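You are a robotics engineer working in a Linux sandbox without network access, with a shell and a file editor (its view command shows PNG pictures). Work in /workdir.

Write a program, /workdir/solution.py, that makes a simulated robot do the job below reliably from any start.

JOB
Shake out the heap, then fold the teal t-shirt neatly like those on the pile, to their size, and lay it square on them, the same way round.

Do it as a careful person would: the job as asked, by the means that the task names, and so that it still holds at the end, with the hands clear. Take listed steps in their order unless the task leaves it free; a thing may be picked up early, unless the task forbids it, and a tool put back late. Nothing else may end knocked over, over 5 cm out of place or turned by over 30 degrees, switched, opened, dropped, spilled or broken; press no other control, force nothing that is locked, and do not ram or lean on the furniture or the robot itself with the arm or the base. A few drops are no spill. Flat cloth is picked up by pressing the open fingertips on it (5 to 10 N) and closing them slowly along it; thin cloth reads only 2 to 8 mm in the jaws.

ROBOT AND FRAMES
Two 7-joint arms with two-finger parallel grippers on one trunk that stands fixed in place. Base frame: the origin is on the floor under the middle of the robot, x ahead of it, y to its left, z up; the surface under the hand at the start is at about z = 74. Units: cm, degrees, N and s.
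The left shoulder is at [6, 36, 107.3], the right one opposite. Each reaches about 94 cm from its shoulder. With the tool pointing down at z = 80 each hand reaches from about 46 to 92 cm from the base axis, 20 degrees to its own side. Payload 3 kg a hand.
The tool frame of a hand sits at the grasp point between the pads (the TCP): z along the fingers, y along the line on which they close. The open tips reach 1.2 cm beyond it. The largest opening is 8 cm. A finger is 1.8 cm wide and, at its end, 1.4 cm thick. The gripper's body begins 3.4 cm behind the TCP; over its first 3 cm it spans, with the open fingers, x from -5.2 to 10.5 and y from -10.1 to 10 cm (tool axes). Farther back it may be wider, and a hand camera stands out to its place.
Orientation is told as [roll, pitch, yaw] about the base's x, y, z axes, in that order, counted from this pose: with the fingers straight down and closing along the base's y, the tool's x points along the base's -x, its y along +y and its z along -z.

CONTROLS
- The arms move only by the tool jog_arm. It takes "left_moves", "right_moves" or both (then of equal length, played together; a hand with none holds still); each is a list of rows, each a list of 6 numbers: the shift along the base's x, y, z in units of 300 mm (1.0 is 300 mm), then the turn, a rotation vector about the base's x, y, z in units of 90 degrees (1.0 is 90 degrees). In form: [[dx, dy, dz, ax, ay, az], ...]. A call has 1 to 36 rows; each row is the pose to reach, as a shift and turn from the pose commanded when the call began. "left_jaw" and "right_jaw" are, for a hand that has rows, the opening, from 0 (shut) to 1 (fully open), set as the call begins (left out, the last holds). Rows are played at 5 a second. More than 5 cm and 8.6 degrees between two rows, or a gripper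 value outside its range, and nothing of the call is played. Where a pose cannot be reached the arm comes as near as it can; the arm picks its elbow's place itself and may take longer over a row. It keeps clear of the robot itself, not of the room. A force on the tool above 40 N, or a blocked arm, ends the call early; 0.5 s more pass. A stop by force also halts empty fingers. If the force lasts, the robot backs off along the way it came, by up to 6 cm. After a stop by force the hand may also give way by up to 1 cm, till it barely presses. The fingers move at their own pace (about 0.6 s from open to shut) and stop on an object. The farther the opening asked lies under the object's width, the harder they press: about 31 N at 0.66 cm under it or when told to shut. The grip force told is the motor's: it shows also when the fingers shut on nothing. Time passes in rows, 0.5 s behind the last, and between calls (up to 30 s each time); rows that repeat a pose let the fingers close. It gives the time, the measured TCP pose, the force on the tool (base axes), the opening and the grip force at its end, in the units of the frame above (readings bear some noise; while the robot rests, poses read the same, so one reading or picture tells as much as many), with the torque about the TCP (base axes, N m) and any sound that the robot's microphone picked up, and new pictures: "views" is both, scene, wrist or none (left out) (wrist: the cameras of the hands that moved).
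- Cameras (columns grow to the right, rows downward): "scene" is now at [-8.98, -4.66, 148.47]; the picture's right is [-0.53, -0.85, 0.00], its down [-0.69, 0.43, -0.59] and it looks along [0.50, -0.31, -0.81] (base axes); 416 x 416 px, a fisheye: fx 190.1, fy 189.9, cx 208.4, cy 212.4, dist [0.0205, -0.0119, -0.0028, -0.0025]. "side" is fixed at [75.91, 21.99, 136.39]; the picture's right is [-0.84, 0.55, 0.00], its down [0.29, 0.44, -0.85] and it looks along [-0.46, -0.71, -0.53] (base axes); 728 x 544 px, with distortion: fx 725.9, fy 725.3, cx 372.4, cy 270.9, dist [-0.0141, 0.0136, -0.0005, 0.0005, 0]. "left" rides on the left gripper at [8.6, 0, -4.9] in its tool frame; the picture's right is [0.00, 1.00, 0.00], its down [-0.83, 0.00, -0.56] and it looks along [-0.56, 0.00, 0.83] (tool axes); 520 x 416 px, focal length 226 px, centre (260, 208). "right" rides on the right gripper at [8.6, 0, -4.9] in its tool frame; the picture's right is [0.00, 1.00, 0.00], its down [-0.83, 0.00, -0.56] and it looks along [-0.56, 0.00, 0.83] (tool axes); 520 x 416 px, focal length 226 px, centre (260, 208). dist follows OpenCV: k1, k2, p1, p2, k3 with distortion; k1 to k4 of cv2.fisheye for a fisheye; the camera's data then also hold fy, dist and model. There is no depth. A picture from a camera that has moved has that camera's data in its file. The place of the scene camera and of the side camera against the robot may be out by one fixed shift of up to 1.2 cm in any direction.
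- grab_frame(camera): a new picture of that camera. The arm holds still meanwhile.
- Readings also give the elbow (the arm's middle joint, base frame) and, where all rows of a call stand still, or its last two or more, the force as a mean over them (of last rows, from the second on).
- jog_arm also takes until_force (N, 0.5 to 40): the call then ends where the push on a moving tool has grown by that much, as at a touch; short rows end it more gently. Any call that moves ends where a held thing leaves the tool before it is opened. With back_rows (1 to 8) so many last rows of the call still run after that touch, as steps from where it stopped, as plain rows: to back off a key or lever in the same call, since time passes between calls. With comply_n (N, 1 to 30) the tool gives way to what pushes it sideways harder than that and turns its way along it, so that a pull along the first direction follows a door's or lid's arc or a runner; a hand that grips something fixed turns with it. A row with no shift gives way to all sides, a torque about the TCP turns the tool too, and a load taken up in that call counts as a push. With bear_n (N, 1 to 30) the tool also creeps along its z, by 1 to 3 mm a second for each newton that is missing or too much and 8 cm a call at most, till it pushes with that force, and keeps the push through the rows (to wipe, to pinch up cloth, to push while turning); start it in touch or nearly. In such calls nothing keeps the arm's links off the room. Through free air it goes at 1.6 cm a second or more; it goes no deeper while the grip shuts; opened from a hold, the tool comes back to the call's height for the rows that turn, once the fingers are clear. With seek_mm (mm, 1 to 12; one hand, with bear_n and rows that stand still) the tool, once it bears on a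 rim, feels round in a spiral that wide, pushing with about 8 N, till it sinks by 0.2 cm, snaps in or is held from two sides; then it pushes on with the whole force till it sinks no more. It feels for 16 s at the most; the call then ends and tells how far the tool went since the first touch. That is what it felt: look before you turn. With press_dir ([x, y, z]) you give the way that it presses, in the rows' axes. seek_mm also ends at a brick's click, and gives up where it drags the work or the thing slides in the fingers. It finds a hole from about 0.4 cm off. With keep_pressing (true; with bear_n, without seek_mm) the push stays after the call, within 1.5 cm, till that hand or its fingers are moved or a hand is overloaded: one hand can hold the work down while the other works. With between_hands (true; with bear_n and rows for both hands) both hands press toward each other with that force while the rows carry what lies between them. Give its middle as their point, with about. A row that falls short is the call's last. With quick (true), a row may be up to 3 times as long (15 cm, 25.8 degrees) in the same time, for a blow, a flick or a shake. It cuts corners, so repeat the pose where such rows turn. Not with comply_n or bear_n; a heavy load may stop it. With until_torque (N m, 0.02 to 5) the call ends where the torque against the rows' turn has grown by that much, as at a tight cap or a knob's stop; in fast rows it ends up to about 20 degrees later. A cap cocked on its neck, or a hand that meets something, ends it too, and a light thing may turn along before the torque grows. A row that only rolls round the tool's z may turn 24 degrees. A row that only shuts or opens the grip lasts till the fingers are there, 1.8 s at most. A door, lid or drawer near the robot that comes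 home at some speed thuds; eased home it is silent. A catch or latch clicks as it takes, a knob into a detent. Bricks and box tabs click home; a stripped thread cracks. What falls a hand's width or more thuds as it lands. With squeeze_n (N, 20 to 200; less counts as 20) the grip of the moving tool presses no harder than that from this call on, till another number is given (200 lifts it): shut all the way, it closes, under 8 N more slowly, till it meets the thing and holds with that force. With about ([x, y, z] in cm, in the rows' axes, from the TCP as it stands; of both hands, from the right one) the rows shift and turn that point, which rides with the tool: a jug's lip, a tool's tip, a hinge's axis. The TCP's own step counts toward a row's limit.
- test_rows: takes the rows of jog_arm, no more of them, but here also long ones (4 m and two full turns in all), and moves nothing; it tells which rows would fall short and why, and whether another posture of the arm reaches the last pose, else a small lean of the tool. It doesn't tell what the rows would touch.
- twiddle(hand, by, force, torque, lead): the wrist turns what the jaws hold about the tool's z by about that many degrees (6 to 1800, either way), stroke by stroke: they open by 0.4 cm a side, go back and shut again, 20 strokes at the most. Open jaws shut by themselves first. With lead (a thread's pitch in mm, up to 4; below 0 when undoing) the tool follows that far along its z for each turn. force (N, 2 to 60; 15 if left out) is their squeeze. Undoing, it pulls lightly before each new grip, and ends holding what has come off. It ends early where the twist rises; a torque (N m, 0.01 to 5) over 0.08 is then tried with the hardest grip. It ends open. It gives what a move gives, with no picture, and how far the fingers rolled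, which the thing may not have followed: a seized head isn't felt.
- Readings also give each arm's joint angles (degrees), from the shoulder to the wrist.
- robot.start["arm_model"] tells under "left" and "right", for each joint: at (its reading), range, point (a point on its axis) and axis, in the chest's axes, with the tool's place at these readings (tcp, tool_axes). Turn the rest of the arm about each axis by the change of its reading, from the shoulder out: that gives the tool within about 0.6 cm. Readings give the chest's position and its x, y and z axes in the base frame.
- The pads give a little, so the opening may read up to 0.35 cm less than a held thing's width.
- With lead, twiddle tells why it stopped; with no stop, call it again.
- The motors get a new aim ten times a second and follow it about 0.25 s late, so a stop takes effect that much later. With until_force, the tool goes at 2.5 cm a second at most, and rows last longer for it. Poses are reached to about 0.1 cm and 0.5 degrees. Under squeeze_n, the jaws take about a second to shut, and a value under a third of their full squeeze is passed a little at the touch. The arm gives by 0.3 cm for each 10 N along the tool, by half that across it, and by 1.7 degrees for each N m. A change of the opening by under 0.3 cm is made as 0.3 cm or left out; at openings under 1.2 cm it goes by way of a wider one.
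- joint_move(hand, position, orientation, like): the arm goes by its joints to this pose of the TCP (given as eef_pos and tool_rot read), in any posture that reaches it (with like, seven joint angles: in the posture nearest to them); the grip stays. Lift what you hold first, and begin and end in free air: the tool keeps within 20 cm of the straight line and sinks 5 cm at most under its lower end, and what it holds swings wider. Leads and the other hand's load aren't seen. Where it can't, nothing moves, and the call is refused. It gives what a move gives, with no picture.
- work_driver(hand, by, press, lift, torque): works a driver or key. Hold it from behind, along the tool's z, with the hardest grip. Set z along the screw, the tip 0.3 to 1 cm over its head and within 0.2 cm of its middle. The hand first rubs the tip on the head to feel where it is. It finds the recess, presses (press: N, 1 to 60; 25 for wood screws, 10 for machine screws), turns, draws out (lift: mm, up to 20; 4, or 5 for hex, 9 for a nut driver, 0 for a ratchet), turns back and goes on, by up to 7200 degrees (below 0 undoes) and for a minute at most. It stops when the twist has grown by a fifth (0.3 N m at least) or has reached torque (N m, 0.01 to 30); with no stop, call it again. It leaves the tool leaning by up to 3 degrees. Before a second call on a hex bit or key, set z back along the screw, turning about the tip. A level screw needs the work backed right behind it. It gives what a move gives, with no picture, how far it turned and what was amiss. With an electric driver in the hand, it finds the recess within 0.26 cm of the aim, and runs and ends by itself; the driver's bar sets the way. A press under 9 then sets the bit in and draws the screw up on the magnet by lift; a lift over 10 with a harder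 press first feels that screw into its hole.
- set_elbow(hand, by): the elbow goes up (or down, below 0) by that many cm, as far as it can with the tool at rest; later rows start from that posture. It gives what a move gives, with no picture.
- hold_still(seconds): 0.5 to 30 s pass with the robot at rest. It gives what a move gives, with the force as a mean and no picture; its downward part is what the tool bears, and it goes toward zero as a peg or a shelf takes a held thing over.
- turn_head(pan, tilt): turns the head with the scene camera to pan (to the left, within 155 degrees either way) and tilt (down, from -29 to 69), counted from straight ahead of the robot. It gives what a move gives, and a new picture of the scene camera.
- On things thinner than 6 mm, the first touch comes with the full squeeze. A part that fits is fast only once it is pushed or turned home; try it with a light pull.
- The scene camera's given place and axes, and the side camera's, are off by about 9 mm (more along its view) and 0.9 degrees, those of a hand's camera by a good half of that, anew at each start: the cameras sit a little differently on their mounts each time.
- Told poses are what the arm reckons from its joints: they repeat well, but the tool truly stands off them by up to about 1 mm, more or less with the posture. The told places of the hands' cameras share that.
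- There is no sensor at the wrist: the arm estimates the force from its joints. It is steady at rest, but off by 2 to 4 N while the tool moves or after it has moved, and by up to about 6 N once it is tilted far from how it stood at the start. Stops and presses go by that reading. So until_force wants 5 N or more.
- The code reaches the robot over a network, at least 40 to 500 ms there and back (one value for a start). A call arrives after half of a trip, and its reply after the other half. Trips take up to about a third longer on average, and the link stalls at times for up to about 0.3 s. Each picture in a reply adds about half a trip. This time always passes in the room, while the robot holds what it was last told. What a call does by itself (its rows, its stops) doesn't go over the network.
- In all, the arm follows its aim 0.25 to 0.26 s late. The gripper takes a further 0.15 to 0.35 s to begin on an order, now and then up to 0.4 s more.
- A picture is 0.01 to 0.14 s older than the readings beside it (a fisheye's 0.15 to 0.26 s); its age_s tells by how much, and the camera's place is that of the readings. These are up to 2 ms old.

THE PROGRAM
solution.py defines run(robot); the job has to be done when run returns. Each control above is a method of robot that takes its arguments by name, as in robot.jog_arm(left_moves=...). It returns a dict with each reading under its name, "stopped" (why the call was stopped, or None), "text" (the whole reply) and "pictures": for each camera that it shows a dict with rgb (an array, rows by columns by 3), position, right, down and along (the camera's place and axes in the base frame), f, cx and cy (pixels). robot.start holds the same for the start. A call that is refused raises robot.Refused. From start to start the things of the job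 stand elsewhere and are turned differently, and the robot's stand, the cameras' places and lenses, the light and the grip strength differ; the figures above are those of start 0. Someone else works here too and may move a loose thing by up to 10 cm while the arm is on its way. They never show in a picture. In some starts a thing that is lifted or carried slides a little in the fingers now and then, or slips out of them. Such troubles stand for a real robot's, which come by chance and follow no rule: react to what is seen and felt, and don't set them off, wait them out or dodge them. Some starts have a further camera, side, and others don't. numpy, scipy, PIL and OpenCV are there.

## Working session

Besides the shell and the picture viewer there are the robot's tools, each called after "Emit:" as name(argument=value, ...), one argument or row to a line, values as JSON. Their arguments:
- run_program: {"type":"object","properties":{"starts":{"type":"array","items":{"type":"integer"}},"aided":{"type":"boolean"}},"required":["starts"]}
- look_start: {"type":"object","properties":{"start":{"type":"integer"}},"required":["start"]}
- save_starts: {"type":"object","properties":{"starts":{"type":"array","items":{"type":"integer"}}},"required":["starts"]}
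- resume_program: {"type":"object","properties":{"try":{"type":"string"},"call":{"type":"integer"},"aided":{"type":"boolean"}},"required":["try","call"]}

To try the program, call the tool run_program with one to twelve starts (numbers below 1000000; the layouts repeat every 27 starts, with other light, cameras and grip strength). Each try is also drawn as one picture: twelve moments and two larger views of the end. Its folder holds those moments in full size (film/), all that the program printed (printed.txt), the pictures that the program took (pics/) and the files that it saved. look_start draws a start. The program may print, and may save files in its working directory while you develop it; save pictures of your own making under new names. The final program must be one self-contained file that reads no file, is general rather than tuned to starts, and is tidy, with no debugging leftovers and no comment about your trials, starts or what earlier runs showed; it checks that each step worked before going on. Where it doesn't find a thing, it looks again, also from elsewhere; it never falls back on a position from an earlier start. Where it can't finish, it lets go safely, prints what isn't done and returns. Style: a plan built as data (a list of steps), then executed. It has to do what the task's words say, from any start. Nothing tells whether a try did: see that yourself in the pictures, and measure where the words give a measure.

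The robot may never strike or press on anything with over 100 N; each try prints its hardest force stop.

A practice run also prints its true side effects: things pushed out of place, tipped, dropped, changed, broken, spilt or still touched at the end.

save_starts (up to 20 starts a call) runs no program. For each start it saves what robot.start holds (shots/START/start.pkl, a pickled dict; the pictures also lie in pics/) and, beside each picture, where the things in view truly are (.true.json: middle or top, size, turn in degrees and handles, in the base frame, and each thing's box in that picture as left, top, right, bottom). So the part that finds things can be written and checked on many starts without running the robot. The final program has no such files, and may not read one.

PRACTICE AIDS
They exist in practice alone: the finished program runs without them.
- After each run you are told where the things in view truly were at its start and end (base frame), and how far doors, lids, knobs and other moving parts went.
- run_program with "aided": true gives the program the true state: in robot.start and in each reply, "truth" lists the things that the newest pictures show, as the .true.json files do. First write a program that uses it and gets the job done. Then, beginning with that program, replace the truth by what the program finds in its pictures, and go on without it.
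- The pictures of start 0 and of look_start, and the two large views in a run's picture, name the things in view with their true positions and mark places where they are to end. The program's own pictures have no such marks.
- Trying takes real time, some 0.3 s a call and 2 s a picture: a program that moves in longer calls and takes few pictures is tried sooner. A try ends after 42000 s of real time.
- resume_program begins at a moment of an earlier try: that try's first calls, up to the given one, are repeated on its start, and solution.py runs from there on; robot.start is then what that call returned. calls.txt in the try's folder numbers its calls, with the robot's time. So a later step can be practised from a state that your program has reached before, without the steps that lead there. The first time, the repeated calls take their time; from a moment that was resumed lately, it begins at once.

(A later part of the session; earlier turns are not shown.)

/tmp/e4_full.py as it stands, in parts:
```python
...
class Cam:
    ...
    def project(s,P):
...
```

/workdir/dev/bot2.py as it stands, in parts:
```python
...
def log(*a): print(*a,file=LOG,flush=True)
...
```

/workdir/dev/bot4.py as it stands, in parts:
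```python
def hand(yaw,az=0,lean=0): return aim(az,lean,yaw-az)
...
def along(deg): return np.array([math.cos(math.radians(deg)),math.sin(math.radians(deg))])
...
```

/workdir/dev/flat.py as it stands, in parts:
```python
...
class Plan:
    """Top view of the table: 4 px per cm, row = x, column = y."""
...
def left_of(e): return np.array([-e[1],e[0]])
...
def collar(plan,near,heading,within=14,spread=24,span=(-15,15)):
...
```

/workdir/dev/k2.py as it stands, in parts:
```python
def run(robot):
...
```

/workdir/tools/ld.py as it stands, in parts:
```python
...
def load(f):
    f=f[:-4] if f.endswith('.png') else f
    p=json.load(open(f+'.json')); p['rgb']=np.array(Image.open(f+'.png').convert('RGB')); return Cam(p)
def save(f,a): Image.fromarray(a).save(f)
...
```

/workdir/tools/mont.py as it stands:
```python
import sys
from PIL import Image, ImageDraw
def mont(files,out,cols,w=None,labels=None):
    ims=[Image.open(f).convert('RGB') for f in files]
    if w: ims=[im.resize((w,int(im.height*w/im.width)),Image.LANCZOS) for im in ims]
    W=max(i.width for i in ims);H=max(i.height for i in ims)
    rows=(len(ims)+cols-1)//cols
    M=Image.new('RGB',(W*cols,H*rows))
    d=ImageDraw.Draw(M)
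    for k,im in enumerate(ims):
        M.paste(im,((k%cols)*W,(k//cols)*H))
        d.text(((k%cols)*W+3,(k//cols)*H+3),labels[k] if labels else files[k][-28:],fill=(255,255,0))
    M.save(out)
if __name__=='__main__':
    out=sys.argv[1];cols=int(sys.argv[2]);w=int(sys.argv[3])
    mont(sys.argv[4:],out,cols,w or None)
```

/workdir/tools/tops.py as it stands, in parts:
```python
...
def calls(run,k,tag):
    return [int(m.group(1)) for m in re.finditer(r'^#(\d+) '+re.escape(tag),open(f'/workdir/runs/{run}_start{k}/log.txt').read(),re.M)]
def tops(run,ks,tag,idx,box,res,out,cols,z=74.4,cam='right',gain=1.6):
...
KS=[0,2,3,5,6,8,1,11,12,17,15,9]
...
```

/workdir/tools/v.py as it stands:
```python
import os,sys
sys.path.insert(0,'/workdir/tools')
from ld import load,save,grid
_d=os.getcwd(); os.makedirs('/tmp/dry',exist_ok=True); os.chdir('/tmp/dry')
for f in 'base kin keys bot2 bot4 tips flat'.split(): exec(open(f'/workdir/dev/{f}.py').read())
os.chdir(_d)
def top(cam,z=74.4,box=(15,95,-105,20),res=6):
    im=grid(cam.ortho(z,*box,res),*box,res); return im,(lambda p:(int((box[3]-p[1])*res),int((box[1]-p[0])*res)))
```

Emit:
run_program(
  starts=[0,2,17,9,1,4,7,10,13,14,18,21],
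  aided=true,
)

```text
start 0: the program ran to its end; ended at 83 s after 23 calls; force stops 0; side effects: none; picture: runs/023_start0/film.png
truly, at the start (base frame, cm): teal t-shirt middle [58.0, -39.7, 78.4], its own corners (two of the hem, then the upper outer ends) [[48.6, -40.5, 74.4], [59.1, -37.9, 74.2], [50.0, -52.3, 75.2], [51.1, -33.8, 74.1]], the middle of its top edge [68.9, -42.9, 74.5], 12% lying open; folded teal t-shirt middle [53.8, -6.5, 76.9], turned -87.0 degrees; folded teal t-shirt middle [55.4, -5.8, 74.9], turned -90.0 degrees
truly, at the end (base frame, cm): teal t-shirt middle [58.0, -39.7, 78.4], its own corners (two of the hem, then the upper outer ends) [[48.6, -40.5, 74.4], [59.1, -37.9, 74.2], [50.0, -52.3, 75.2], [51.1, -33.8, 74.1]], the middle of its top edge [68.9, -42.9, 74.5], 12% lying open; folded teal t-shirt middle [53.8, -6.5, 76.9], turned -87.0 degrees; purple patch plug middle [56.5, 31.4, 74.6], turned 90.0 degrees; folded teal t-shirt middle [55.4, -5.8, 74.9], turned -90.0 degrees; purple patch plug middle [56.5, 35.6, 74.6], turned 90.0 degrees; green patch plug middle [56.5, 39.8, 74.6], turned 90.0 degrees

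start 2: the program ran to its end; ended at 67 s after 23 calls; force stops 0; side effects: none; picture: runs/023_start2/film.png
truly, at the start (base frame, cm): teal t-shirt middle [58.0, -39.7, 78.4], its own corners (two of the hem, then the upper outer ends) [[48.6, -40.5, 74.4], [59.1, -37.9, 74.2], [50.0, -52.3, 75.2], [51.1, -33.8, 74.1]], the middle of its top edge [68.9, -42.9, 74.5], 12% lying open; folded teal t-shirt middle [47.5, -12.5, 76.9], turned -89.0 degrees; folded teal t-shirt middle [49.2, -12.0, 74.9], turned -92.0 degrees
truly, at the end (base frame, cm): teal t-shirt middle [58.0, -39.7, 78.4], its own corners (two of the hem, then the upper outer ends) [[48.6, -40.5, 74.4], [59.1, -37.9, 74.2], [50.0, -52.3, 75.2], [51.1, -33.8, 74.1]], the middle of its top edge [68.9, -42.9, 74.5], 12% lying open; folded teal t-shirt middle [47.5, -12.5, 76.9], turned -89.0 degrees; folded teal t-shirt middle [49.2, -12.0, 74.9], turned -92.0 degrees; purple patch plug middle [56.5, 31.4, 74.6], turned 90.0 degrees; purple patch plug middle [56.5, 35.6, 74.6], turned 90.0 degrees; green patch plug middle [56.5, 39.8, 74.6], turned 90.0 degrees

start 17: the program ran to its end; ended at 75 s after 23 calls; force stops 0; side effects: none; picture: runs/023_start17/film.png
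truly, at the start (base frame, cm): teal t-shirt middle [58.0, -39.7, 78.4], its own corners (two of the hem, then the upper outer ends) [[48.6, -40.5, 74.4], [59.1, -37.9, 74.2], [50.0, -52.3, 75.2], [51.1, -33.8, 74.1]], the middle of its top edge [68.9, -42.9, 74.5], 12% lying open; folded teal t-shirt middle [57.9, -9.8, 76.9], turned -99.0 degrees; folded teal t-shirt middle [59.5, -9.8, 74.9], turned -101.0 degrees
truly, at the end (base frame, cm): teal t-shirt middle [58.0, -39.7, 78.4], its own corners (two of the hem, then the upper outer ends) [[48.6, -40.5, 74.4], [59.1, -37.9, 74.2], [50.0, -52.3, 75.2], [51.1, -33.8, 74.1]], the middle of its top edge [68.9, -42.9, 74.5], 12% lying open; purple patch plug middle [56.5, 31.4, 74.6], turned 90.0 degrees; folded teal t-shirt middle [57.9, -9.8, 76.9], turned -99.0 degrees; purple patch plug middle [56.5, 35.6, 74.6], turned 90.0 degrees; folded teal t-shirt middle [59.5, -9.8, 74.9], turned -101.0 degrees; green patch plug middle [56.5, 39.8, 74.6], turned 90.0 degrees

start 9: the program ran to its end; ended at 68 s after 23 calls; force stops 0; side effects: none; picture: runs/023_start9/film.png
truly, at the start (base frame, cm): teal t-shirt middle [58.0, -39.7, 78.4], its own corners (two of the hem, then the upper outer ends) [[48.6, -40.5, 74.4], [59.1, -37.9, 74.2], [50.0, -52.3, 75.2], [51.1, -33.8, 74.1]], the middle of its top edge [68.9, -42.9, 74.5], 12% lying open; folded teal t-shirt middle [45.4, -12.9, 76.9], turned -89.0 degrees; folded teal t-shirt middle [47.1, -12.3, 74.9], turned -91.0 degrees
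truly, at the end (base frame, cm): teal t-shirt middle [58.0, -39.7, 78.4], its own corners (two of the hem, then the upper outer ends) [[48.6, -40.5, 74.4], [59.1, -37.9, 74.2], [50.0, -52.3, 75.2], [51.1, -33.8, 74.1]], the middle of its top edge [68.9, -42.9, 74.5], 12% lying open; folded teal t-shirt middle [45.4, -12.9, 76.9], turned -89.0 degrees; folded teal t-shirt middle [47.1, -12.3, 74.9], turned -91.0 degrees; purple patch plug middle [56.5, 31.4, 74.6], turned 90.0 degrees; purple patch plug middle [56.5, 35.6, 74.6], turned 90.0 degrees; green patch plug middle [56.5, 39.8, 74.6], turned 90.0 degrees

start 1: the program ran to its end; ended at 67 s after 23 calls; force stops 0; side effects: none; picture: runs/023_start1/film.png
truly, at the start (base frame, cm): teal t-shirt middle [58.0, -39.7, 78.4], its own corners (two of the hem, then the upper outer ends) [[48.6, -40.5, 74.4], [59.1, -37.9, 74.2], [50.0, -52.3, 75.2], [51.1, -33.8, 74.1]], the middle of its top edge [68.9, -42.9, 74.5], 12% lying open; folded teal t-shirt middle [43.2, -10.6, 76.9], turned -89.0 degrees; folded teal t-shirt middle [44.9, -10.1, 74.9], turned -91.0 degrees
truly, at the end (base frame, cm): teal t-shirt middle [58.0, -39.7, 78.4], its own corners (two of the hem, then the upper outer ends) [[48.6, -40.5, 74.4], [59.1, -37.9, 74.2], [50.0, -52.3, 75.2], [51.1, -33.8, 74.1]], the middle of its top edge [68.9, -42.9, 74.5], 12% lying open; folded teal t-shirt middle [43.2, -10.6, 76.9], turned -89.0 degrees; folded teal t-shirt middle [44.9, -10.1, 74.9], turned -91.0 degrees; purple patch plug middle [56.5, 31.4, 74.6], turned 90.0 degrees; purple patch plug middle [56.5, 35.6, 74.6], turned 90.0 degrees; green patch plug middle [56.5, 39.8, 74.6], turned 90.0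 degrees

start 4: the program ran to its end; ended at 68 s after 23 calls; force stops 0; side effects: none; picture: runs/023_start4/film.png
truly, at the start (base frame, cm): teal t-shirt middle [58.0, -39.7, 78.4], its own corners (two of the hem, then the upper outer ends) [[48.6, -40.5, 74.4], [59.1, -37.9, 74.2], [50.0, -52.3, 75.2], [51.1, -33.8, 74.1]], the middle of its top edge [68.9, -42.9, 74.5], 12% lying open; folded teal t-shirt middle [48.2, -10.5, 76.9], turned -100.0 degrees; folded teal t-shirt middle [49.7, -10.3, 74.9], turned -103.0 degrees
truly, at the end (base frame, cm): teal t-shirt middle [58.0, -39.7, 78.4], its own corners (two of the hem, then the upper outer ends) [[48.6, -40.5, 74.4], [59.1, -37.9, 74.2], [50.0, -52.3, 75.2], [51.1, -33.8, 74.1]], the middle of its top edge [68.9, -42.9, 74.5], 12% lying open; folded teal t-shirt middle [48.2, -10.5, 76.9], turned -100.0 degrees; folded teal t-shirt middle [49.7, -10.3, 74.9], turned -103.0 degrees; purple patch plug middle [56.5, 31.4, 74.6], turned 90.0 degrees; purple patch plug middle [56.5, 35.6, 74.6], turned 90.0 degrees; green patch plug middle [56.5, 39.8, 74.6], turned 90.0 degrees

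start 7: the program ran to its end; ended at 78 s after 23 calls; force stops 0; side effects: none; picture: runs/023_start7/film.png
truly, at the start (base frame, cm): teal t-shirt middle [58.0, -39.7, 78.4], its own corners (two of the hem, then the upper outer ends) [[48.6, -40.5, 74.4], [59.1, -37.9, 74.2], [50.0, -52.3, 75.2], [51.1, -33.8, 74.1]], the middle of its top edge [68.9, -42.9, 74.5], 12% lying open; folded teal t-shirt middle [55.7, -12.6, 76.9], turned -82.0 degrees; folded teal t-shirt middle [57.1, -11.2, 74.9], turned -85.0 degrees
truly, at the end (base frame, cm): teal t-shirt middle [58.0, -39.7, 78.4], its own corners (two of the hem, then the upper outer ends) [[48.6, -40.5, 74.4], [59.1, -37.9, 74.2], [50.0, -52.3, 75.2], [51.1, -33.8, 74.1]], the middle of its top edge [68.9, -42.9, 74.5], 12% lying open; folded teal t-shirt middle [55.7, -12.6, 76.9], turned -82.0 degrees; purple patch plug middle [56.5, 31.4, 74.6], turned 90.0 degrees; folded teal t-shirt middle [57.1, -11.2, 74.9], turned -85.0 degrees; purple patch plug middle [56.5, 35.6, 74.6], turned 90.0 degrees; green patch plug middle [56.5, 39.8, 74.6], turned 90.0 degrees

start 10: the program ran to its end; ended at 79 s after 23 calls; force stops 0; side effects: none; picture: runs/023_start10/film.png
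truly, at the start (base frame, cm): teal t-shirt middle [58.0, -39.7, 78.4], its own corners (two of the hem, then the upper outer ends) [[48.6, -40.5, 74.4], [59.1, -37.9, 74.2], [50.0, -52.3, 75.2], [51.1, -33.8, 74.1]], the middle of its top edge [68.9, -42.9, 74.5], 12% lying open; folded teal t-shirt middle [56.2, -10.0, 76.9], turned -91.0 degrees; folded teal t-shirt middle [57.9, -9.8, 74.9], turned -94.0 degrees
truly, at the end (base frame, cm): teal t-shirt middle [58.0, -39.7, 78.4], its own corners (two of the hem, then the upper outer ends) [[48.6, -40.5, 74.4], [59.1, -37.9, 74.2], [50.0, -52.3, 75.2], [51.1, -33.8, 74.1]], the middle of its top edge [68.9, -42.9, 74.5], 12% lying open; folded teal t-shirt middle [56.2, -10.0, 76.9], turned -91.0 degrees; purple patch plug middle [56.5, 31.4, 74.6], turned 90.0 degrees; folded teal t-shirt middle [57.9, -9.8, 74.9], turned -94.0 degrees; purple patch plug middle [56.5, 35.6, 74.6], turned 90.0 degrees; green patch plug middle [56.5, 39.8, 74.6], turned 90.0 degrees

start 13: the program ran to its end; ended at 74 s after 23 calls; force stops 0; side effects: none; picture: runs/023_start13/film.png
truly, at the start (base frame, cm): teal t-shirt middle [58.0, -39.7, 78.4], its own corners (two of the hem, then the upper outer ends) [[48.6, -40.5, 74.4], [59.1, -37.9, 74.2], [50.0, -52.3, 75.2], [51.1, -33.8, 74.1]], the middle of its top edge [68.9, -42.9, 74.5], 12% lying open; folded teal t-shirt middle [44.2, -8.2, 76.9], turned -93.0 degrees; folded teal t-shirt middle [45.9, -8.3, 74.9], turned -96.0 degrees; purple patch plug middle [56.5, 31.4, 74.6], turned 90.0 degrees
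truly, at the end (base frame, cm): teal t-shirt middle [58.0, -39.7, 78.4], its own corners (two of the hem, then the upper outer ends) [[48.6, -40.5, 74.4], [59.1, -37.9, 74.2], [50.0, -52.3, 75.2], [51.1, -33.8, 74.1]], the middle of its top edge [68.9, -42.9, 74.5], 12% lying open; folded teal t-shirt middle [44.2, -8.2, 76.9], turned -93.0 degrees; purple patch plug middle [56.5, 31.4, 74.6], turned 90.0 degrees; folded teal t-shirt middle [45.9, -8.3, 74.9], turned -96.0 degrees; purple patch plug middle [56.5, 35.6, 74.6], turned 90.0 degrees; green patch plug middle [56.5, 39.8, 74.6], turned 90.0 degrees

start 14: the program ran to its end; ended at 50 s after 23 calls; force stops 0; side effects: none; picture: runs/023_start14/film.png
truly, at the start (base frame, cm): teal t-shirt middle [58.0, -39.7, 78.4], its own corners (two of the hem, then the upper outer ends) [[48.6, -40.5, 74.4], [59.1, -37.9, 74.2], [50.0, -52.3, 75.2], [51.1, -33.8, 74.1]], the middle of its top edge [68.9, -42.9, 74.5], 12% lying open; folded teal t-shirt middle [54.0, -10.8, 76.9], turned -95.0 degrees; folded teal t-shirt middle [55.7, -11.1, 74.9], turned -98.0 degrees
truly, at the end (base frame, cm): teal t-shirt middle [58.0, -39.7, 78.4], its own corners (two of the hem, then the upper outer ends) [[48.6, -40.5, 74.4], [59.1, -37.9, 74.2], [50.0, -52.3, 75.2], [51.1, -33.8, 74.1]], the middle of its top edge [68.9, -42.9, 74.5], 12% lying open; folded teal t-shirt middle [54.0, -10.8, 76.9], turned -95.0 degrees; folded teal t-shirt middle [55.7, -11.1, 74.9], turned -98.0 degrees; purple patch plug middle [56.5, 31.4, 74.6], turned 90.0 degrees

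start 18: the program ran to its end; ended at 74 s after 23 calls; force stops 0; side effects: none; picture: runs/023_start18/film.png
truly, at the start (base frame, cm): teal t-shirt middle [58.0, -39.7, 78.4], its own corners (two of the hem, then the upper outer ends) [[48.6, -40.5, 74.4], [59.1, -37.9, 74.2], [50.0, -52.3, 75.2], [51.1, -33.8, 74.1]], the middle of its top edge [68.9, -42.9, 74.5], 12% lying open; folded teal t-shirt middle [50.5, -7.0, 76.9], turned -91.0 degrees; folded teal t-shirt middle [52.2, -6.9, 74.9], turned -94.0 degrees; purple patch plug middle [56.5, 31.4, 74.6], turned 90.0 degrees
truly, at the end (base frame, cm): teal t-shirt middle [58.0, -39.7, 78.4], its own corners (two of the hem, then the upper outer ends) [[48.6, -40.5, 74.4], [59.1, -37.9, 74.2], [50.0, -52.3, 75.2], [51.1, -33.8, 74.1]], the middle of its top edge [68.9, -42.9, 74.5], 12% lying open; folded teal t-shirt middle [50.5, -7.0, 76.9], turned -91.0 degrees; folded teal t-shirt middle [52.2, -6.9, 74.9], turned -94.0 degrees; purple patch plug middle [56.5, 31.4, 74.6], turned 90.0 degrees; purple patch plug middle [56.5, 35.6, 74.6], turned 90.0 degrees; green patch plug middle [56.5, 39.8, 74.6], turned 90.0 degrees; purple patch lead middle [69.3, 33.5, 74.2]

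start 21: the program ran to its end; ended at 69 s after 23 calls; force stops 0; side effects: none; picture: runs/023_start21/film.png
truly, at the start (base frame, cm): teal t-shirt middle [58.0, -39.7, 78.4], its own corners (two of the hem, then the upper outer ends) [[48.6, -40.5, 74.4], [59.1, -37.9, 74.2], [50.0, -52.3, 75.2], [51.1, -33.8, 74.1]], the middle of its top edge [68.9, -42.9, 74.5], 12% lying open; folded teal t-shirt middle [49.9, -7.7, 76.9], turned -90.0 degrees; folded teal t-shirt middle [51.6, -7.3, 74.9], turned -92.0 degrees
truly, at the end (base frame, cm): teal t-shirt middle [58.0, -39.7, 78.4], its own corners (two of the hem, then the upper outer ends) [[48.6, -40.5, 74.4], [59.1, -37.9, 74.2], [50.0, -52.3, 75.2], [51.1, -33.8, 74.1]], the middle of its top edge [68.9, -42.9, 74.5], 12% lying open; folded teal t-shirt middle [49.9, -7.7, 76.9], turned -90.0 degrees; purple patch plug middle [56.5, 31.4, 74.6], turned 90.0 degrees; folded teal t-shirt middle [51.6, -7.3, 74.9], turned -92.0 degrees; purple patch plug middle [56.5, 35.6, 74.6], turned 90.0 degrees; green patch plug middle [56.5, 39.8, 74.6], turned 90.0 degrees
```

```bash
cd /workdir; for k in 0 2 17 9 1 4 7 10 13 14 18 21; do echo -n "== $k: "; python3 - <<EOF
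import re
out=[];tag=''
for l in open('runs/023_start$k/log.txt'):
    if l.startswith('HALF'): out.append('|'+l[5:].strip().replace(' ','/'))
    m=re.match(r'#\d+ (\S+)',l)
    if m: tag=m.group(1)
    if 'short' in l: out.append(tag+':'+','.join(f"{a[0]}{b[4:22] if b.startswith('the') else b[:18]} {c}" for a,b,c in re.findall(r'(left|right) hand.*?\(row \d+: (.*?); short by ([\d.]+)',l)))
print(' '.join(out))
EOF
done; python tools/mont.py /tmp/m35.png 3 520 runs/023_start0/p001_right.png runs/023_start0/p002_right.png runs/023_start0/p002_left.png runs/023_start7/p001_right.png runs/023_start7/p001_left.png runs/023_start7/p003_right.png
```

```text
== 0: |9/12 |8/15 |7/18 |6/22 |7/14
== 2: |9/12 |8/15 |7/18 |6/22 |7/14
== 17: close:larm is stretched 1.6 |9/12 |8/15 |7/18 |6/22 |7/14
== 9: |9/12 |8/15 |7/18 |6/22 |7/14
== 1: |9/12 |8/15 |7/18 |6/22 |7/14
== 4: |9/12 |8/15 |7/18 |6/22 |7/14
== 7: close:larm is stretched 1.6 |9/12 |8/15 |7/18 |6/22 |7/14
== 10: |9/12 |8/15 |7/18 |6/22 |7/14
== 13: |9/12 |8/15 |7/18 |6/22 |7/14
== 14: |9/12 |8/15 up:rjoint 5, 6 at its  4.7 |7/18 near:rjoint 5, 6 at its  1.9 hang:rjoint 5, 6 at its  1.4 lay:rjoint 5, 6 at its  1.8 up:rjoint 5, 6 at its  1.8 |6/22 near:rjoint 5, 6 at its  2.1 hang:rjoint 5, 6 at its  1.6 lay:rjoint 5, 6 at its  1.9 up:rjoint 5, 6 at its  1.7 |7/14 near:rjoint 5, 6 at its  1.9 hang:rjoint 5, 6 at its  0.4 lay:rjoint 5, 6 at its  2.7 up:rjoint 5, 6 at its  1.7
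== 18: |9/12 |8/15 |7/18 |6/22 up:rjoint 5, 6 at its  4.3 |7/14 near:rjoint 5, 6 at its  1.6 hang:rjoint 5, 6 at its  1.7 lay:rjoint 5, 6 at its  2.0 up:rjoint 5, 6 at its  1.8
== 21: |9/12 |8/15 |7/18 |6/22 |7/14
```

View /tmp/m35.png

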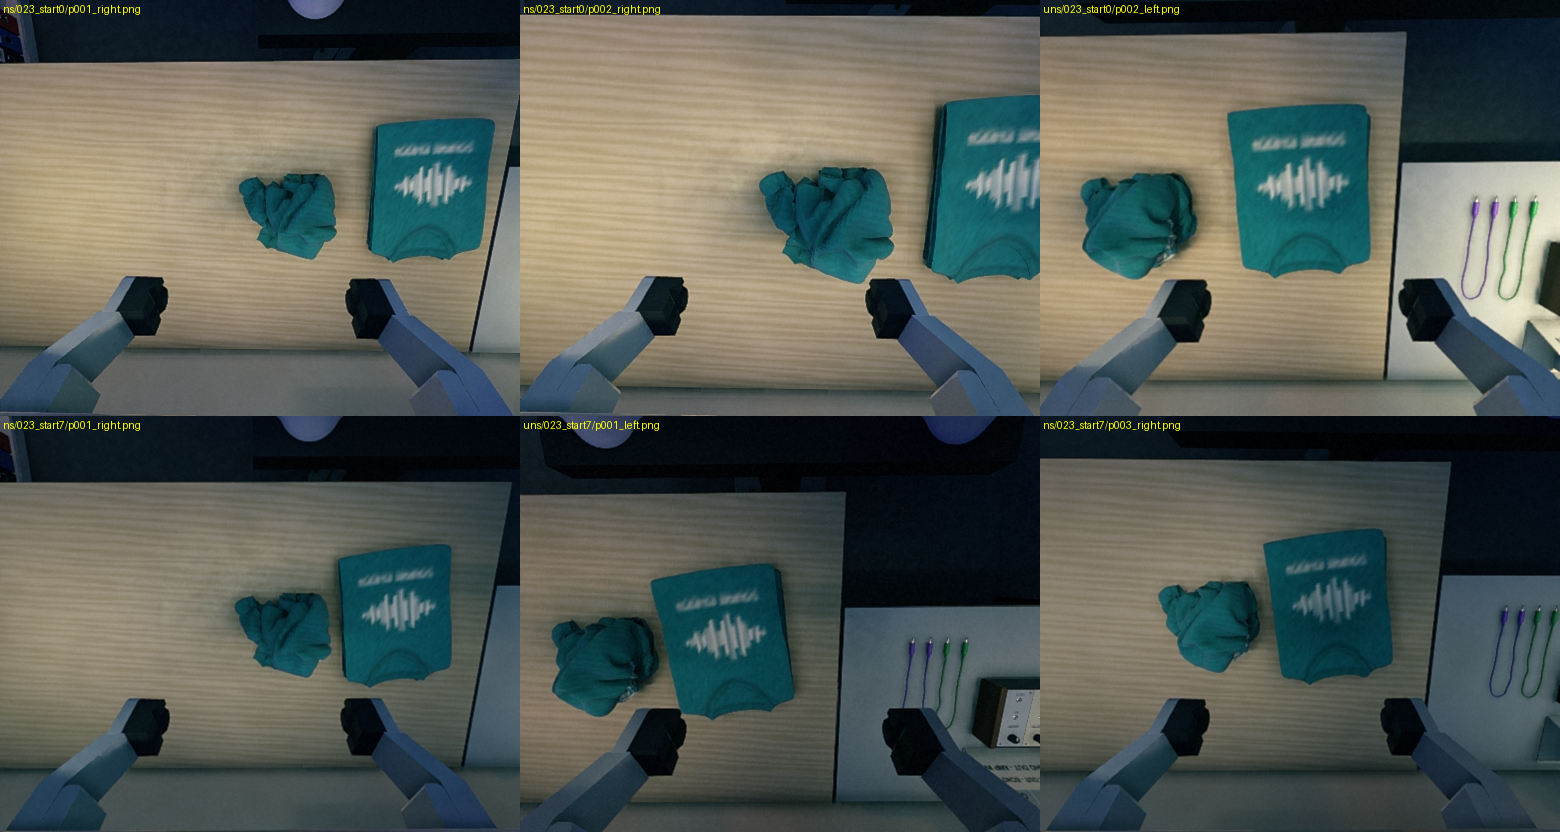

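```bash
cd /workdir; cat > /tmp/a1.py <<'EOF'
exec(open('/workdir/tools/tops.py').read())
K=[0,2,17,9,1,4,7,10,13,14,18,21]
def ptruth(run,k):
    L=open(f'/workdir/runs/{run}_start{k}/log.txt').read()
    m=re.findall(r'P \[([-\d.]+), ([-\d.]+), [\d.]+\] ([-\d.]+)',L)[0]; return np.array(m[:2],float),along(float(m[2])+90)
ims=[]; res=8
for k in K[:4]:
  o,e=ptruth('023',k); w=left_of(e)
  for f in('p002_left','p003_right'):
    cam=load(f'/workdir/runs/023_start{k}/{f}')
    S,U=np.meshgrid(np.arange(24,-24,-1/res),np.arange(20,-20,-1/res),indexing='ij'); P=o+S[...,None]*e+U[...,None]*w
    uv=cam.project(np.concatenate([P,np.full(S.shape+(1,),77.3)],-1)).astype(np.float32); im=cv2.remap(cam.rgb,uv[...,0],uv[...,1],cv2.INTER_CUBIC)
    im=np.clip(255*(im/255.)**0.75,0,255).astype(np.uint8)
    cv2.rectangle(im,(int((20-14.3)*res),int((24-18.6)*res)),(int((20+14.3)*res),int((24+18.6)*res)),(255,0,0),1); ims.append(im)
h=[]
for k in K[:4]:
    im,_=top(load(f'/workdir/runs/023_start{k}/p002_right'),74.8,(36,84,-62,-22),8); h.append(np.clip(255*(im/255.)**0.7,0,255).astype(np.uint8))
Image.fromarray(np.vstack([np.hstack(ims[:4]),np.hstack(ims[4:]),np.hstack(h)])).save('/tmp/m36.png')
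EOF
python /tmp/a1.py
```

```text
(no output)
```

View /tmp/m36.png

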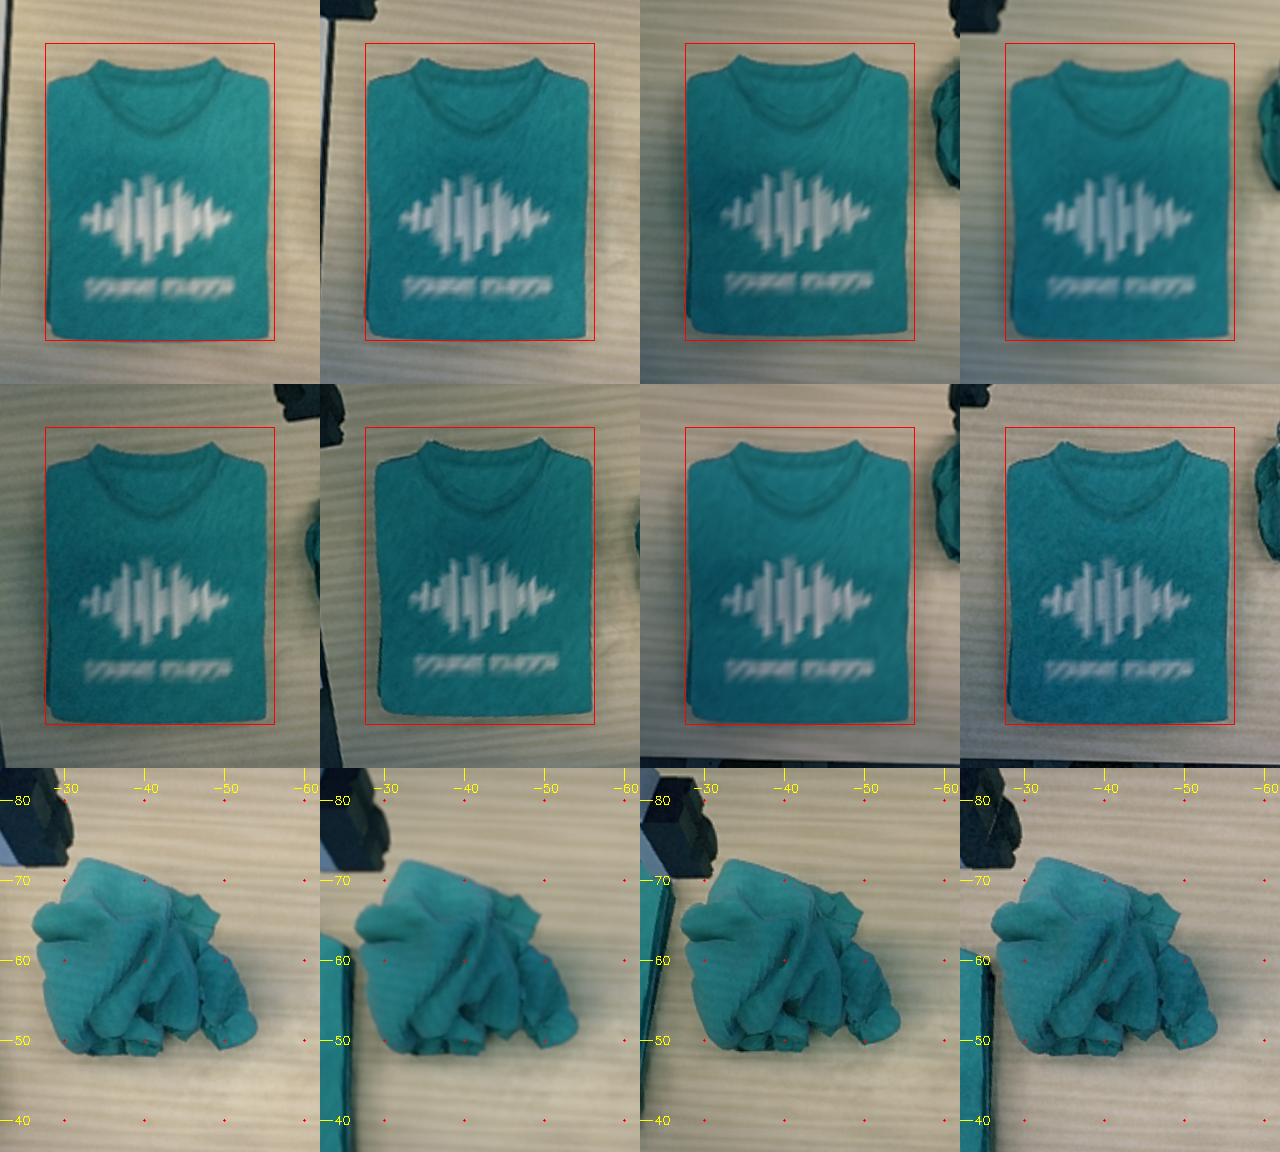

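```bash
cd /workdir; cat > /tmp/a2.py <<'EOF'
exec(open('/workdir/tools/tops.py').read())
import subprocess
fs=[]
for k in (0,5,2,3):
    c=calls('022',k,'reach'); d=f'runs/022_start{k}/p%03d_left.png'
    fs+=[d%(c[0]-1),d%c[0],d%(c[0]+1),d%c[-1]]
subprocess.run(['python','tools/mont.py','/tmp/m37.png','4','400']+fs)
# outline in the collar frame
import matplotlib
EOF
python /tmp/a2.py 2>/dev/null; cat > /tmp/a3.py <<'EOF'
exec(open('/workdir/tools/tops.py').read())
def ptruth(run,k):
    L=open(f'/workdir/runs/{run}_start{k}/log.txt').read()
    m=re.findall(r'P \[([-\d.]+), ([-\d.]+), [\d.]+\] ([-\d.]+)',L)[0]; return np.array(m[:2],float),along(float(m[2])+90)
for idx in(0,1):
  for k in [2,3,6,1,11,17,15]:
    cam=load(f'/workdir/runs/022_start{k}/p{calls("022",k,"release+look")[idx]:03d}_right'); pl=Plan(cam,74.4,ptruth('022',k))
    c,e,f=collar(pl,[52,-74],-46,20,32,(-3,19)) if idx==0 else collar(pl,[65,-92],-76,span=(-18,9))
    w=left_of(e)*(1 if idx==0 else -1); q=np.c_[(pl.outline-c)@w,-(pl.outline-c)@e]
    top_=[q[abs(q[:,0]-u)<.2][:,1].min() if (abs(q[:,0]-u)<.2).any() else np.nan for u in(0,3,5,7.2,9,12,14,17,21,24,28,32,35)]
    m=q[:,1]<35; tip=q[m][np.argmax(q[m]@[1,-.3])]; low=q[m&(q[:,0]>26)]; low=low[np.argmax(low@[.3,1])]
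    print(idx,k,round(f,2),np.round(top_,1),tip.round(1),low.round(1),q[np.argmax(q@[1,1])].round(1) if idx else '')
EOF
python /tmp/a3.py
```

```text
0 2 0.27 [ 1.8  1.5  0.8  0.4  1.8  2.9  3.8  5.3  7.   8.5 11.  13.5 15.3] [35.3 15.9] [28.9 28.1] 
0 3 0.31 [ 2.1  1.4  0.7  0.4  1.6  2.9  3.8  5.1  7.1  8.5 11.  13.1 15.4] [35.4 15.7] [29.1 28. ] 
0 6 0.26 [ 1.7  1.5  0.8  0.3  1.6  2.9  3.9  5.   6.7  8.2 10.6 12.8 14.7] [36.  15.5] [29.  28.6] 
0 1 0.27 [ 1.8  1.5  0.7  0.4  1.8  2.9  3.8  5.2  7.   8.6 11.1 13.5 15.7] [35.4 16.3] [28.2 28.7] 
0 11 0.27 [ 1.9  1.4  0.7  0.3  1.5  2.8  3.8  5.1  6.8  8.5 10.7 13.2 15.2] [36.1 16.3] [28.7 28.9] 
0 17 0.23 [ 1.7  1.5  1.   0.2  1.6  3.   3.9  5.2  6.9  8.5 11.1 13.6  nan] [34.6 15.9] [27.1 28.4] 
0 15 0.32 [ 1.7  1.2  0.6  0.2  1.3  3.1  3.7  5.   6.8  8.3 10.7 13.  15.4] [35.4 15.9] [26.3 34.9] 
1 2 0.32 [ 1.7  1.4  1.   0.3  1.1  2.8  3.7  5.2  7.5  9.4 12.8 16.4  nan] [34.5 20.1] [26.2 29. ] [17. 67.]
1 3 0.33 [ 1.8  1.6  1.1  0.2  1.5  2.9  4.   5.6  8.  10.8 15.5  nan  nan] [31.  20.8] [26.  26.4] [16.1 66.7]
1 6 0.33 [ 1.9  1.5  1.1  0.2  1.8  3.4  4.2  5.8  8.1 10.9 15.3 20.   nan] [32.4 21. ] [26.1 28.1] [14.1 67.9]
1 1 0.33 [ 1.7  1.4  0.8  0.3  1.8  3.3  4.3  5.4  7.7 10.  13.7 18.   nan] [33.1 20.4] [26.1 26.9] [17.6 66.8]
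1 11 0.29 [ 1.7  1.5  1.1  0.3  1.4  2.8  3.8  5.2  7.3  9.4 12.5 15.9 20. ] [35.1 20.3] [26.  29.7] [16.4 66.8]Traceback (most recent call last):
  File "/tmp/a3.py", line 11, in <module>
    m=q[:,1]<35; tip=q[m][np.argmax(q[m]@[1,-.3])]; low=q[m&(q[:,0]>26)]; low=low[np.argmax(low@[.3,1])]
                                                                                  ~~~~~~~~~^^^^^^^^^^^^
    return _wrapfunc(a, 'argmax', axis=axis, out=out, **kwds)
    return bound(*args, **kwds)
ValueError: attempt to get argmax of an empty sequence
```

View /tmp/m37.png

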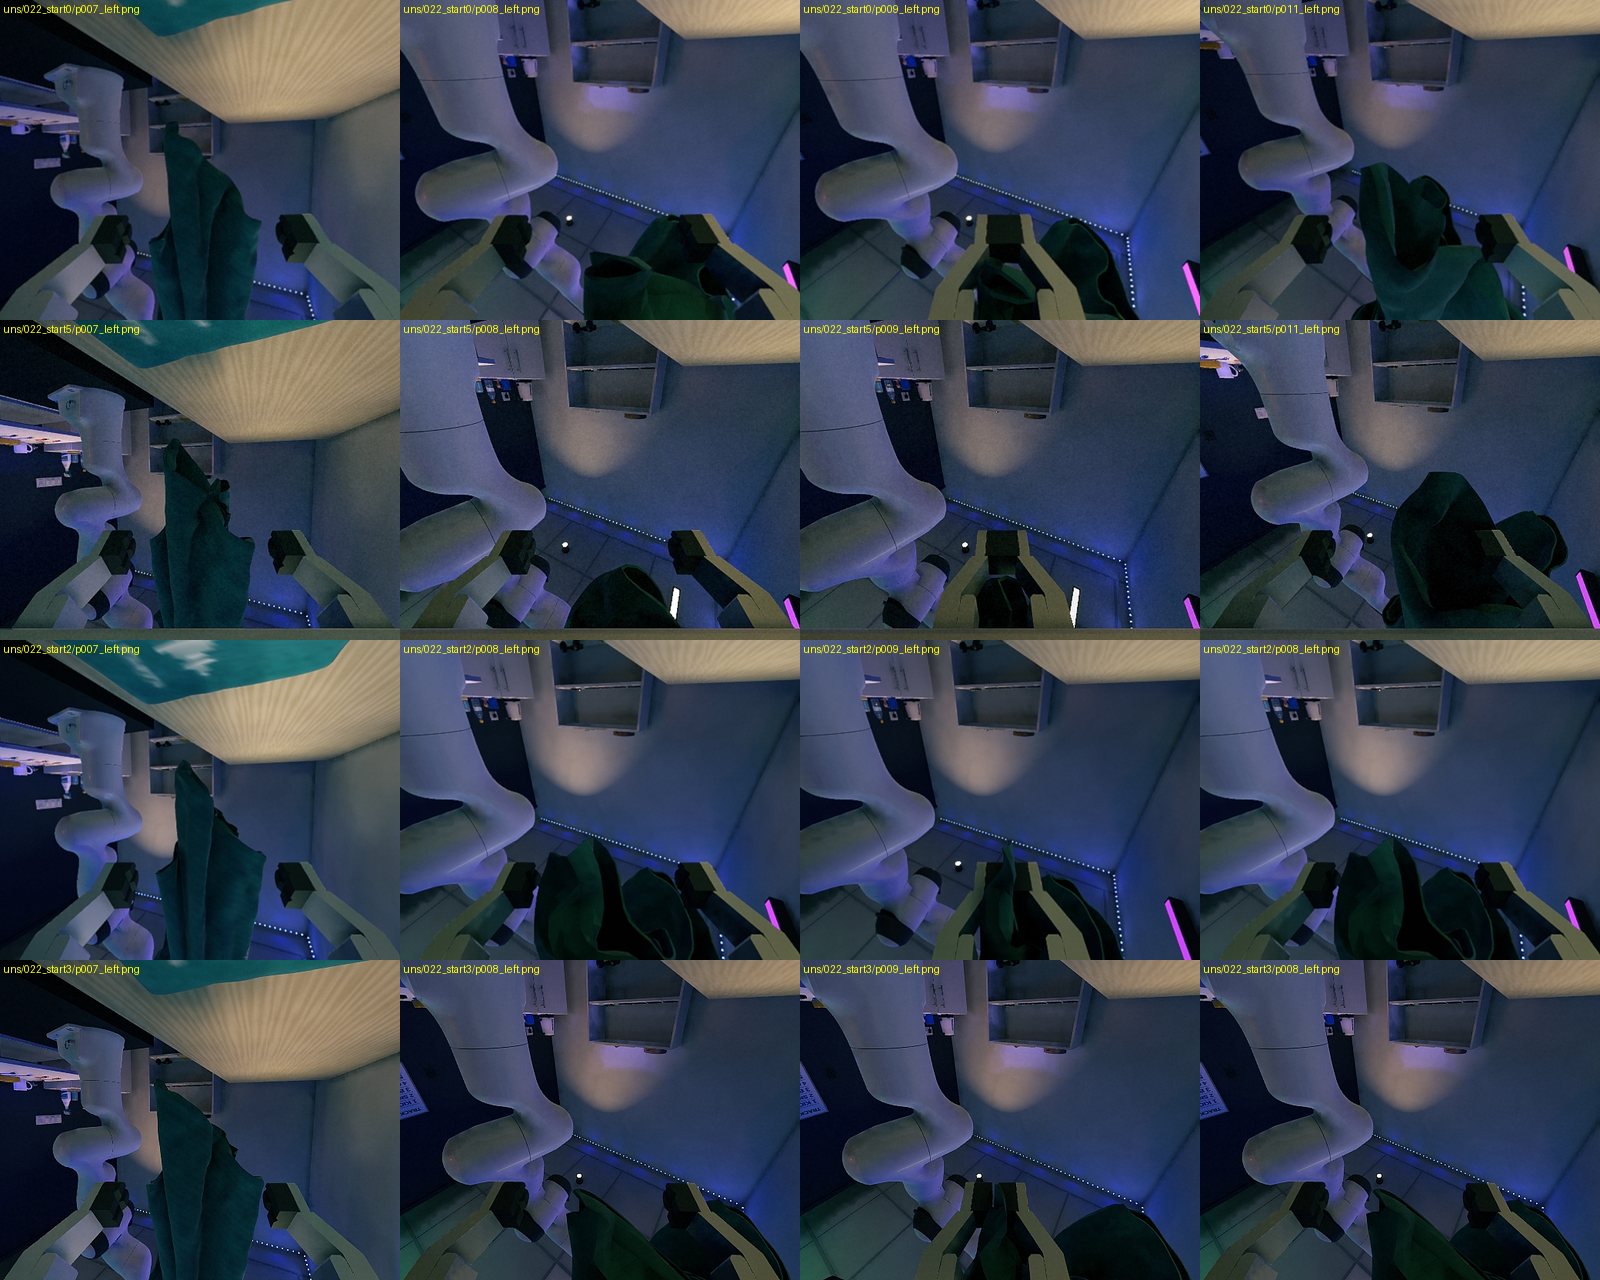

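```bash
cd /workdir; grep -E '^#|MISS' runs/022_start1/log.txt | grep -B2 -A3 MISS | cut -c1-170; grep -E '^#|MISS' runs/022_start11/log.txt | grep -B2 -A4 MISS | cut -c1-170; grep -h "length press" runs/022_start*/log.txt | cut -c1-170; python - <<'EOF'
exec(open('/workdir/tools/tops.py').read())
import subprocess
fs=[]
for k,t in((1,'shoulder'),(11,'length')):
    d=f'runs/022_start{k}/p%03d_right.png'; fs+=[d%calls('022',k,x)[0] for x in(t+' press',t+' shut','press again','shut again')]
subprocess.run(['python','tools/mont.py','/tmp/m38.png','4','380']+fs)
EOF
```

```text
#14 shoulder press t=40.6 w=124  | l [36.03, -17.92, 92.1] F[-0.2, -1.2, -0.7] o0.33 | r [56.11, -56.84, 76.02] F[-2.0, -0.1, 3.0] o7.95
#15 shoulder shut t=43.6 w=252  | l [36.02, -17.91, 92.1] F[-0.1, -1.2, -0.8] o0.33 | r [56.14, -56.8, 75.5] F[-2.5, 0.2, 6.5] o0.0
MISS ['right']
#16 reopen t=45.1 w=127  | l [36.02, -17.91, 92.1] F[0.0, -1.8, -1.2] o0.33 | r [56.16, -56.82, 76.6] F[-2.0, 1.4, 3.6] o8.0
#17 press again t=47.2 w=142  | l [36.02, -17.91, 92.1] F[0.2, -1.9, -1.7] o0.33 | r [56.16, -56.85, 75.49] F[-0.4, 2.9, 8.2] o8.0
#18 shut again t=52.9 w=373  | l [36.02, -17.9, 92.11] F[0.6, -2.0, -1.7] o0.33 | r [56.27, -56.89, 75.46] F[-0.4, 0.5, 11.9] o0.62
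#33 length press t=98.1 w=112  | l [60.28, -8.85, 79.71] F[-0.9, 0.4, 9.6] o8.01 | r [41.02, -16.53, 80.27] F[-0.4, -0.2, 0.2] o7.98
#34 length shut t=101.3 w=208  | l [60.32, -8.93, 79.74] F[1.6, -1.5, 9.1] o0.64 | r [41.1, -16.45, 79.65] F[-1.2, 0.0, 10.4] o0.0
MISS ['right']
#35 reopen t=102.9 w=104  | l [60.33, -8.93, 79.74] F[0.9, -1.0, 9.6] o0.64 | r [42.01, -16.13, 80.62] F[-1.5, 1.9, 2.2] o7.95
#36 press again t=104.9 w=137  | l [60.33, -8.93, 79.74] F[0.8, 0.1, 10.0] o0.64 | r [42.1, -16.08, 79.63] F[-1.7, -0.5, 10.3] o7.95
#37 shut again t=110.6 w=274  | l [60.32, -8.93, 79.74] F[1.1, -0.3, 9.8] o0.64 | r [42.27, -15.93, 79.64] F[-1.5, 3.4, 11.9] o0.81
#38 length hang t=114.3 w=110  | l [69.07, -3.18, 115.54] F[1.1, -2.5, -0.7] o0.59 | r [67.69, -23.3, 115.7] F[0.3, 3.6, 1.0] o0.48
#36 length press t=109.3 w=55  | l [66.86, -4.45, 79.76] F[-0.9, 1.8, 3.8] o7.96 | r [47.57, -12.2, 79.86] F[1.0, -0.4, 2.3] o7.99
#37 length press t=108.0 w=62  | l [55.17, -6.67, 79.98] F[-1.0, 0.0, 1.7] o8.0 | r [35.84, -14.53, 80.68] F[-0.6, 1.0, 4.5] o8.0
#33 length press t=98.1 w=112  | l [60.28, -8.85, 79.71] F[-0.9, 0.4, 9.6] o8.01 | r [41.02, -16.53, 80.27] F[-0.4, -0.2, 0.2] o7.98
#33 length press t=102.7 w=76  | l [62.76, -9.95, 79.75] F[-0.3, -1.6, 3.3] o4.98 | r [43.48, -17.71, 79.89] F[0.0, -1.3, -0.2] o4.98
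#33 length press t=101.7 w=111  | l [65.93, -7.02, 79.84] F[-0.2, 0.3, 3.5] o7.96 | r [46.65, -14.77, 80.46] F[1.9, -0.3, 1.9] o7.99
#33 length press t=94.5 w=114  | l [60.27, -10.04, 80.03] F[0.8, -1.6, 2.8] o8.0 | r [40.98, -17.81, 79.94] F[0.6, -0.4, 1.3] o8.0
#34 length press t=95.8 w=124  | l [66.69, -4.47, 80.29] F[-0.6, -0.4, 0.8] o7.95 | r [47.29, -12.24, 80.42] F[-0.4, 0.6, 3.2] o7.98
#33 length press t=95.4 w=97  | l [65.29, -4.01, 79.83] F[-0.5, -0.5, 1.8] o6.49 | r [46.06, -11.79, 79.83] F[-1.4, 0.7, -0.5] o6.46
#33 length press t=94.5 w=118  | l [67.57, -3.5, 79.86] F[1.9, -1.2, 1.0] o8.01 | r [44.41, -12.83, 80.35] F[-1.0, -0.1, 1.9] o7.96
```

View /tmp/m38.png

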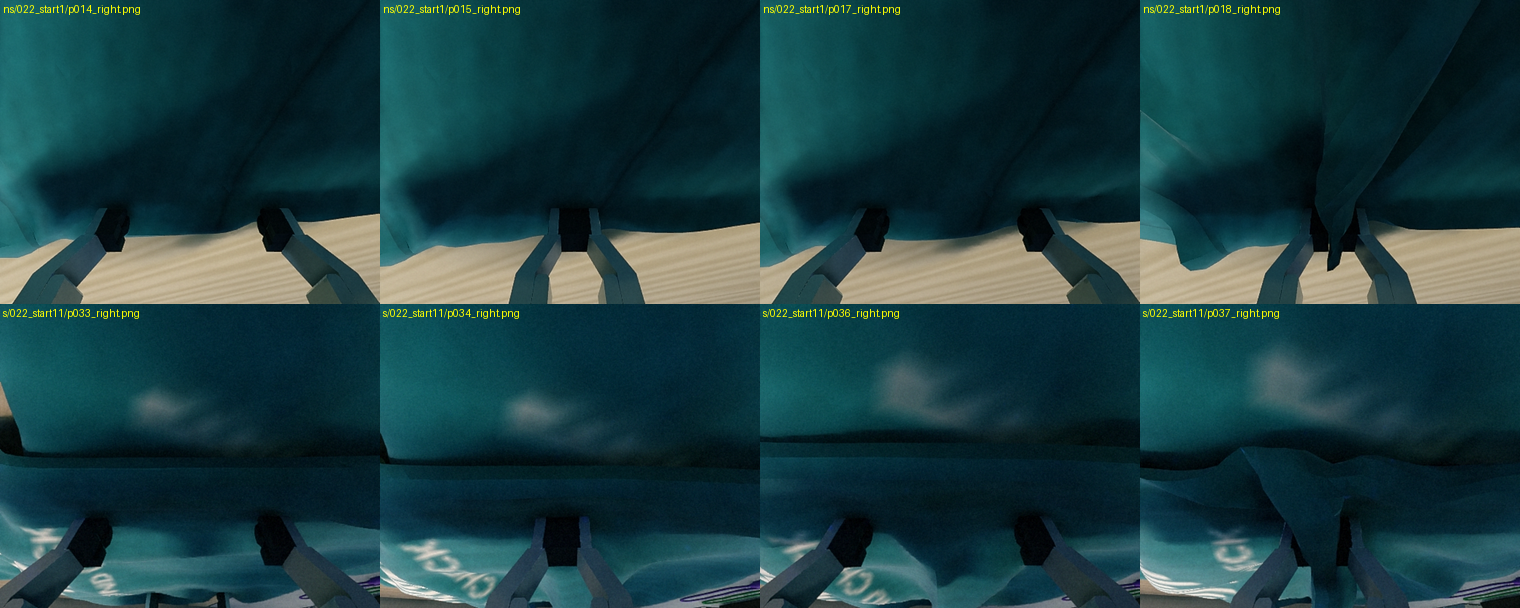

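```bash
cd /workdir; cat >> tools/tops.py <<'EOF'
def logof(run,k): return open(f'/workdir/runs/{run}_start{k}/log.txt').read()
def ptruth(run,k,i=0):
    m=re.findall(r'P \[([-\d.]+), ([-\d.]+), [\d.]+\] ([-\d.]+)',logof(run,k))[i]; return np.array(m[:2],float),along(float(m[2])+90)
EOF
python - <<'EOF'
exec(open('/workdir/tools/tops.py').read())
for k in KS:
    L=logof('022',k)
    if 'length lay' not in L: continue
    o,e=ptruth('022',k,-1); w=left_of(e)
    m=re.findall(r'T (\[\[.*\]\]) neck (\[.*?\]) open \S+ top (\S+)',L)[-1]; C=np.array(eval(m[0])); n=np.array(eval(m[1]))
    f=lambda p:np.round([(p[:2]-o)@e,(p[:2]-o)@w],1).tolist()
    print(k,'neck',f(n),n[2],'hem0',f(C[0]),'hem1',f(C[1]),'S1',f(C[2]),'S2',f(C[3]),'top',m[2])
EOF
```

```text
0 neck [18.3, 0.9] 78.1 hem0 [11.9, 8.1] hem1 [11.4, -10.1] S1 [10.7, -3.6] S2 [12.6, 0.4] top 81.4
2 neck [17.5, 0.3] 78.1 hem0 [13.7, 9.1] hem1 [10.9, -14.4] S1 [8.3, -1.5] S2 [12.3, 4.0] top 82.4
3 neck [18.6, 1.9] 78.1 hem0 [11.5, 12.4] hem1 [12.9, -13.0] S1 [9.5, -2.6] S2 [9.7, 7.6] top 82.2
6 neck [17.7, -1.0] 78.1 hem0 [11.3, 6.5] hem1 [11.5, -11.9] S1 [9.1, -3.7] S2 [12.1, 4.2] top 81.7
8 neck [21.1, 0.3] 74.8 hem0 [10.1, 14.6] hem1 [8.5, -11.3] S1 [16.9, -12.9] S2 [10.5, 13.5] top 83.6
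1 neck [19.3, 3.0] 78.3 hem0 [11.4, 12.4] hem1 [10.7, -11.1] S1 [15.2, -5.9] S2 [10.5, 5.9] top 81.7
11 neck [17.5, 0.2] 78.1 hem0 [10.8, 8.3] hem1 [11.5, -13.5] S1 [7.6, -1.4] S2 [7.8, 1.4] top 82.0
17 neck [18.6, 1.5] 78.0 hem0 [11.6, 10.3] hem1 [10.7, -15.2] S1 [12.6, -4.8] S2 [10.3, 5.0] top 81.7
15 neck [17.3, 0.1] 78.1 hem0 [11.6, 14.1] hem1 [8.2, -14.0] S1 [12.1, -9.3] S2 [11.4, 8.0] top 82.3
```

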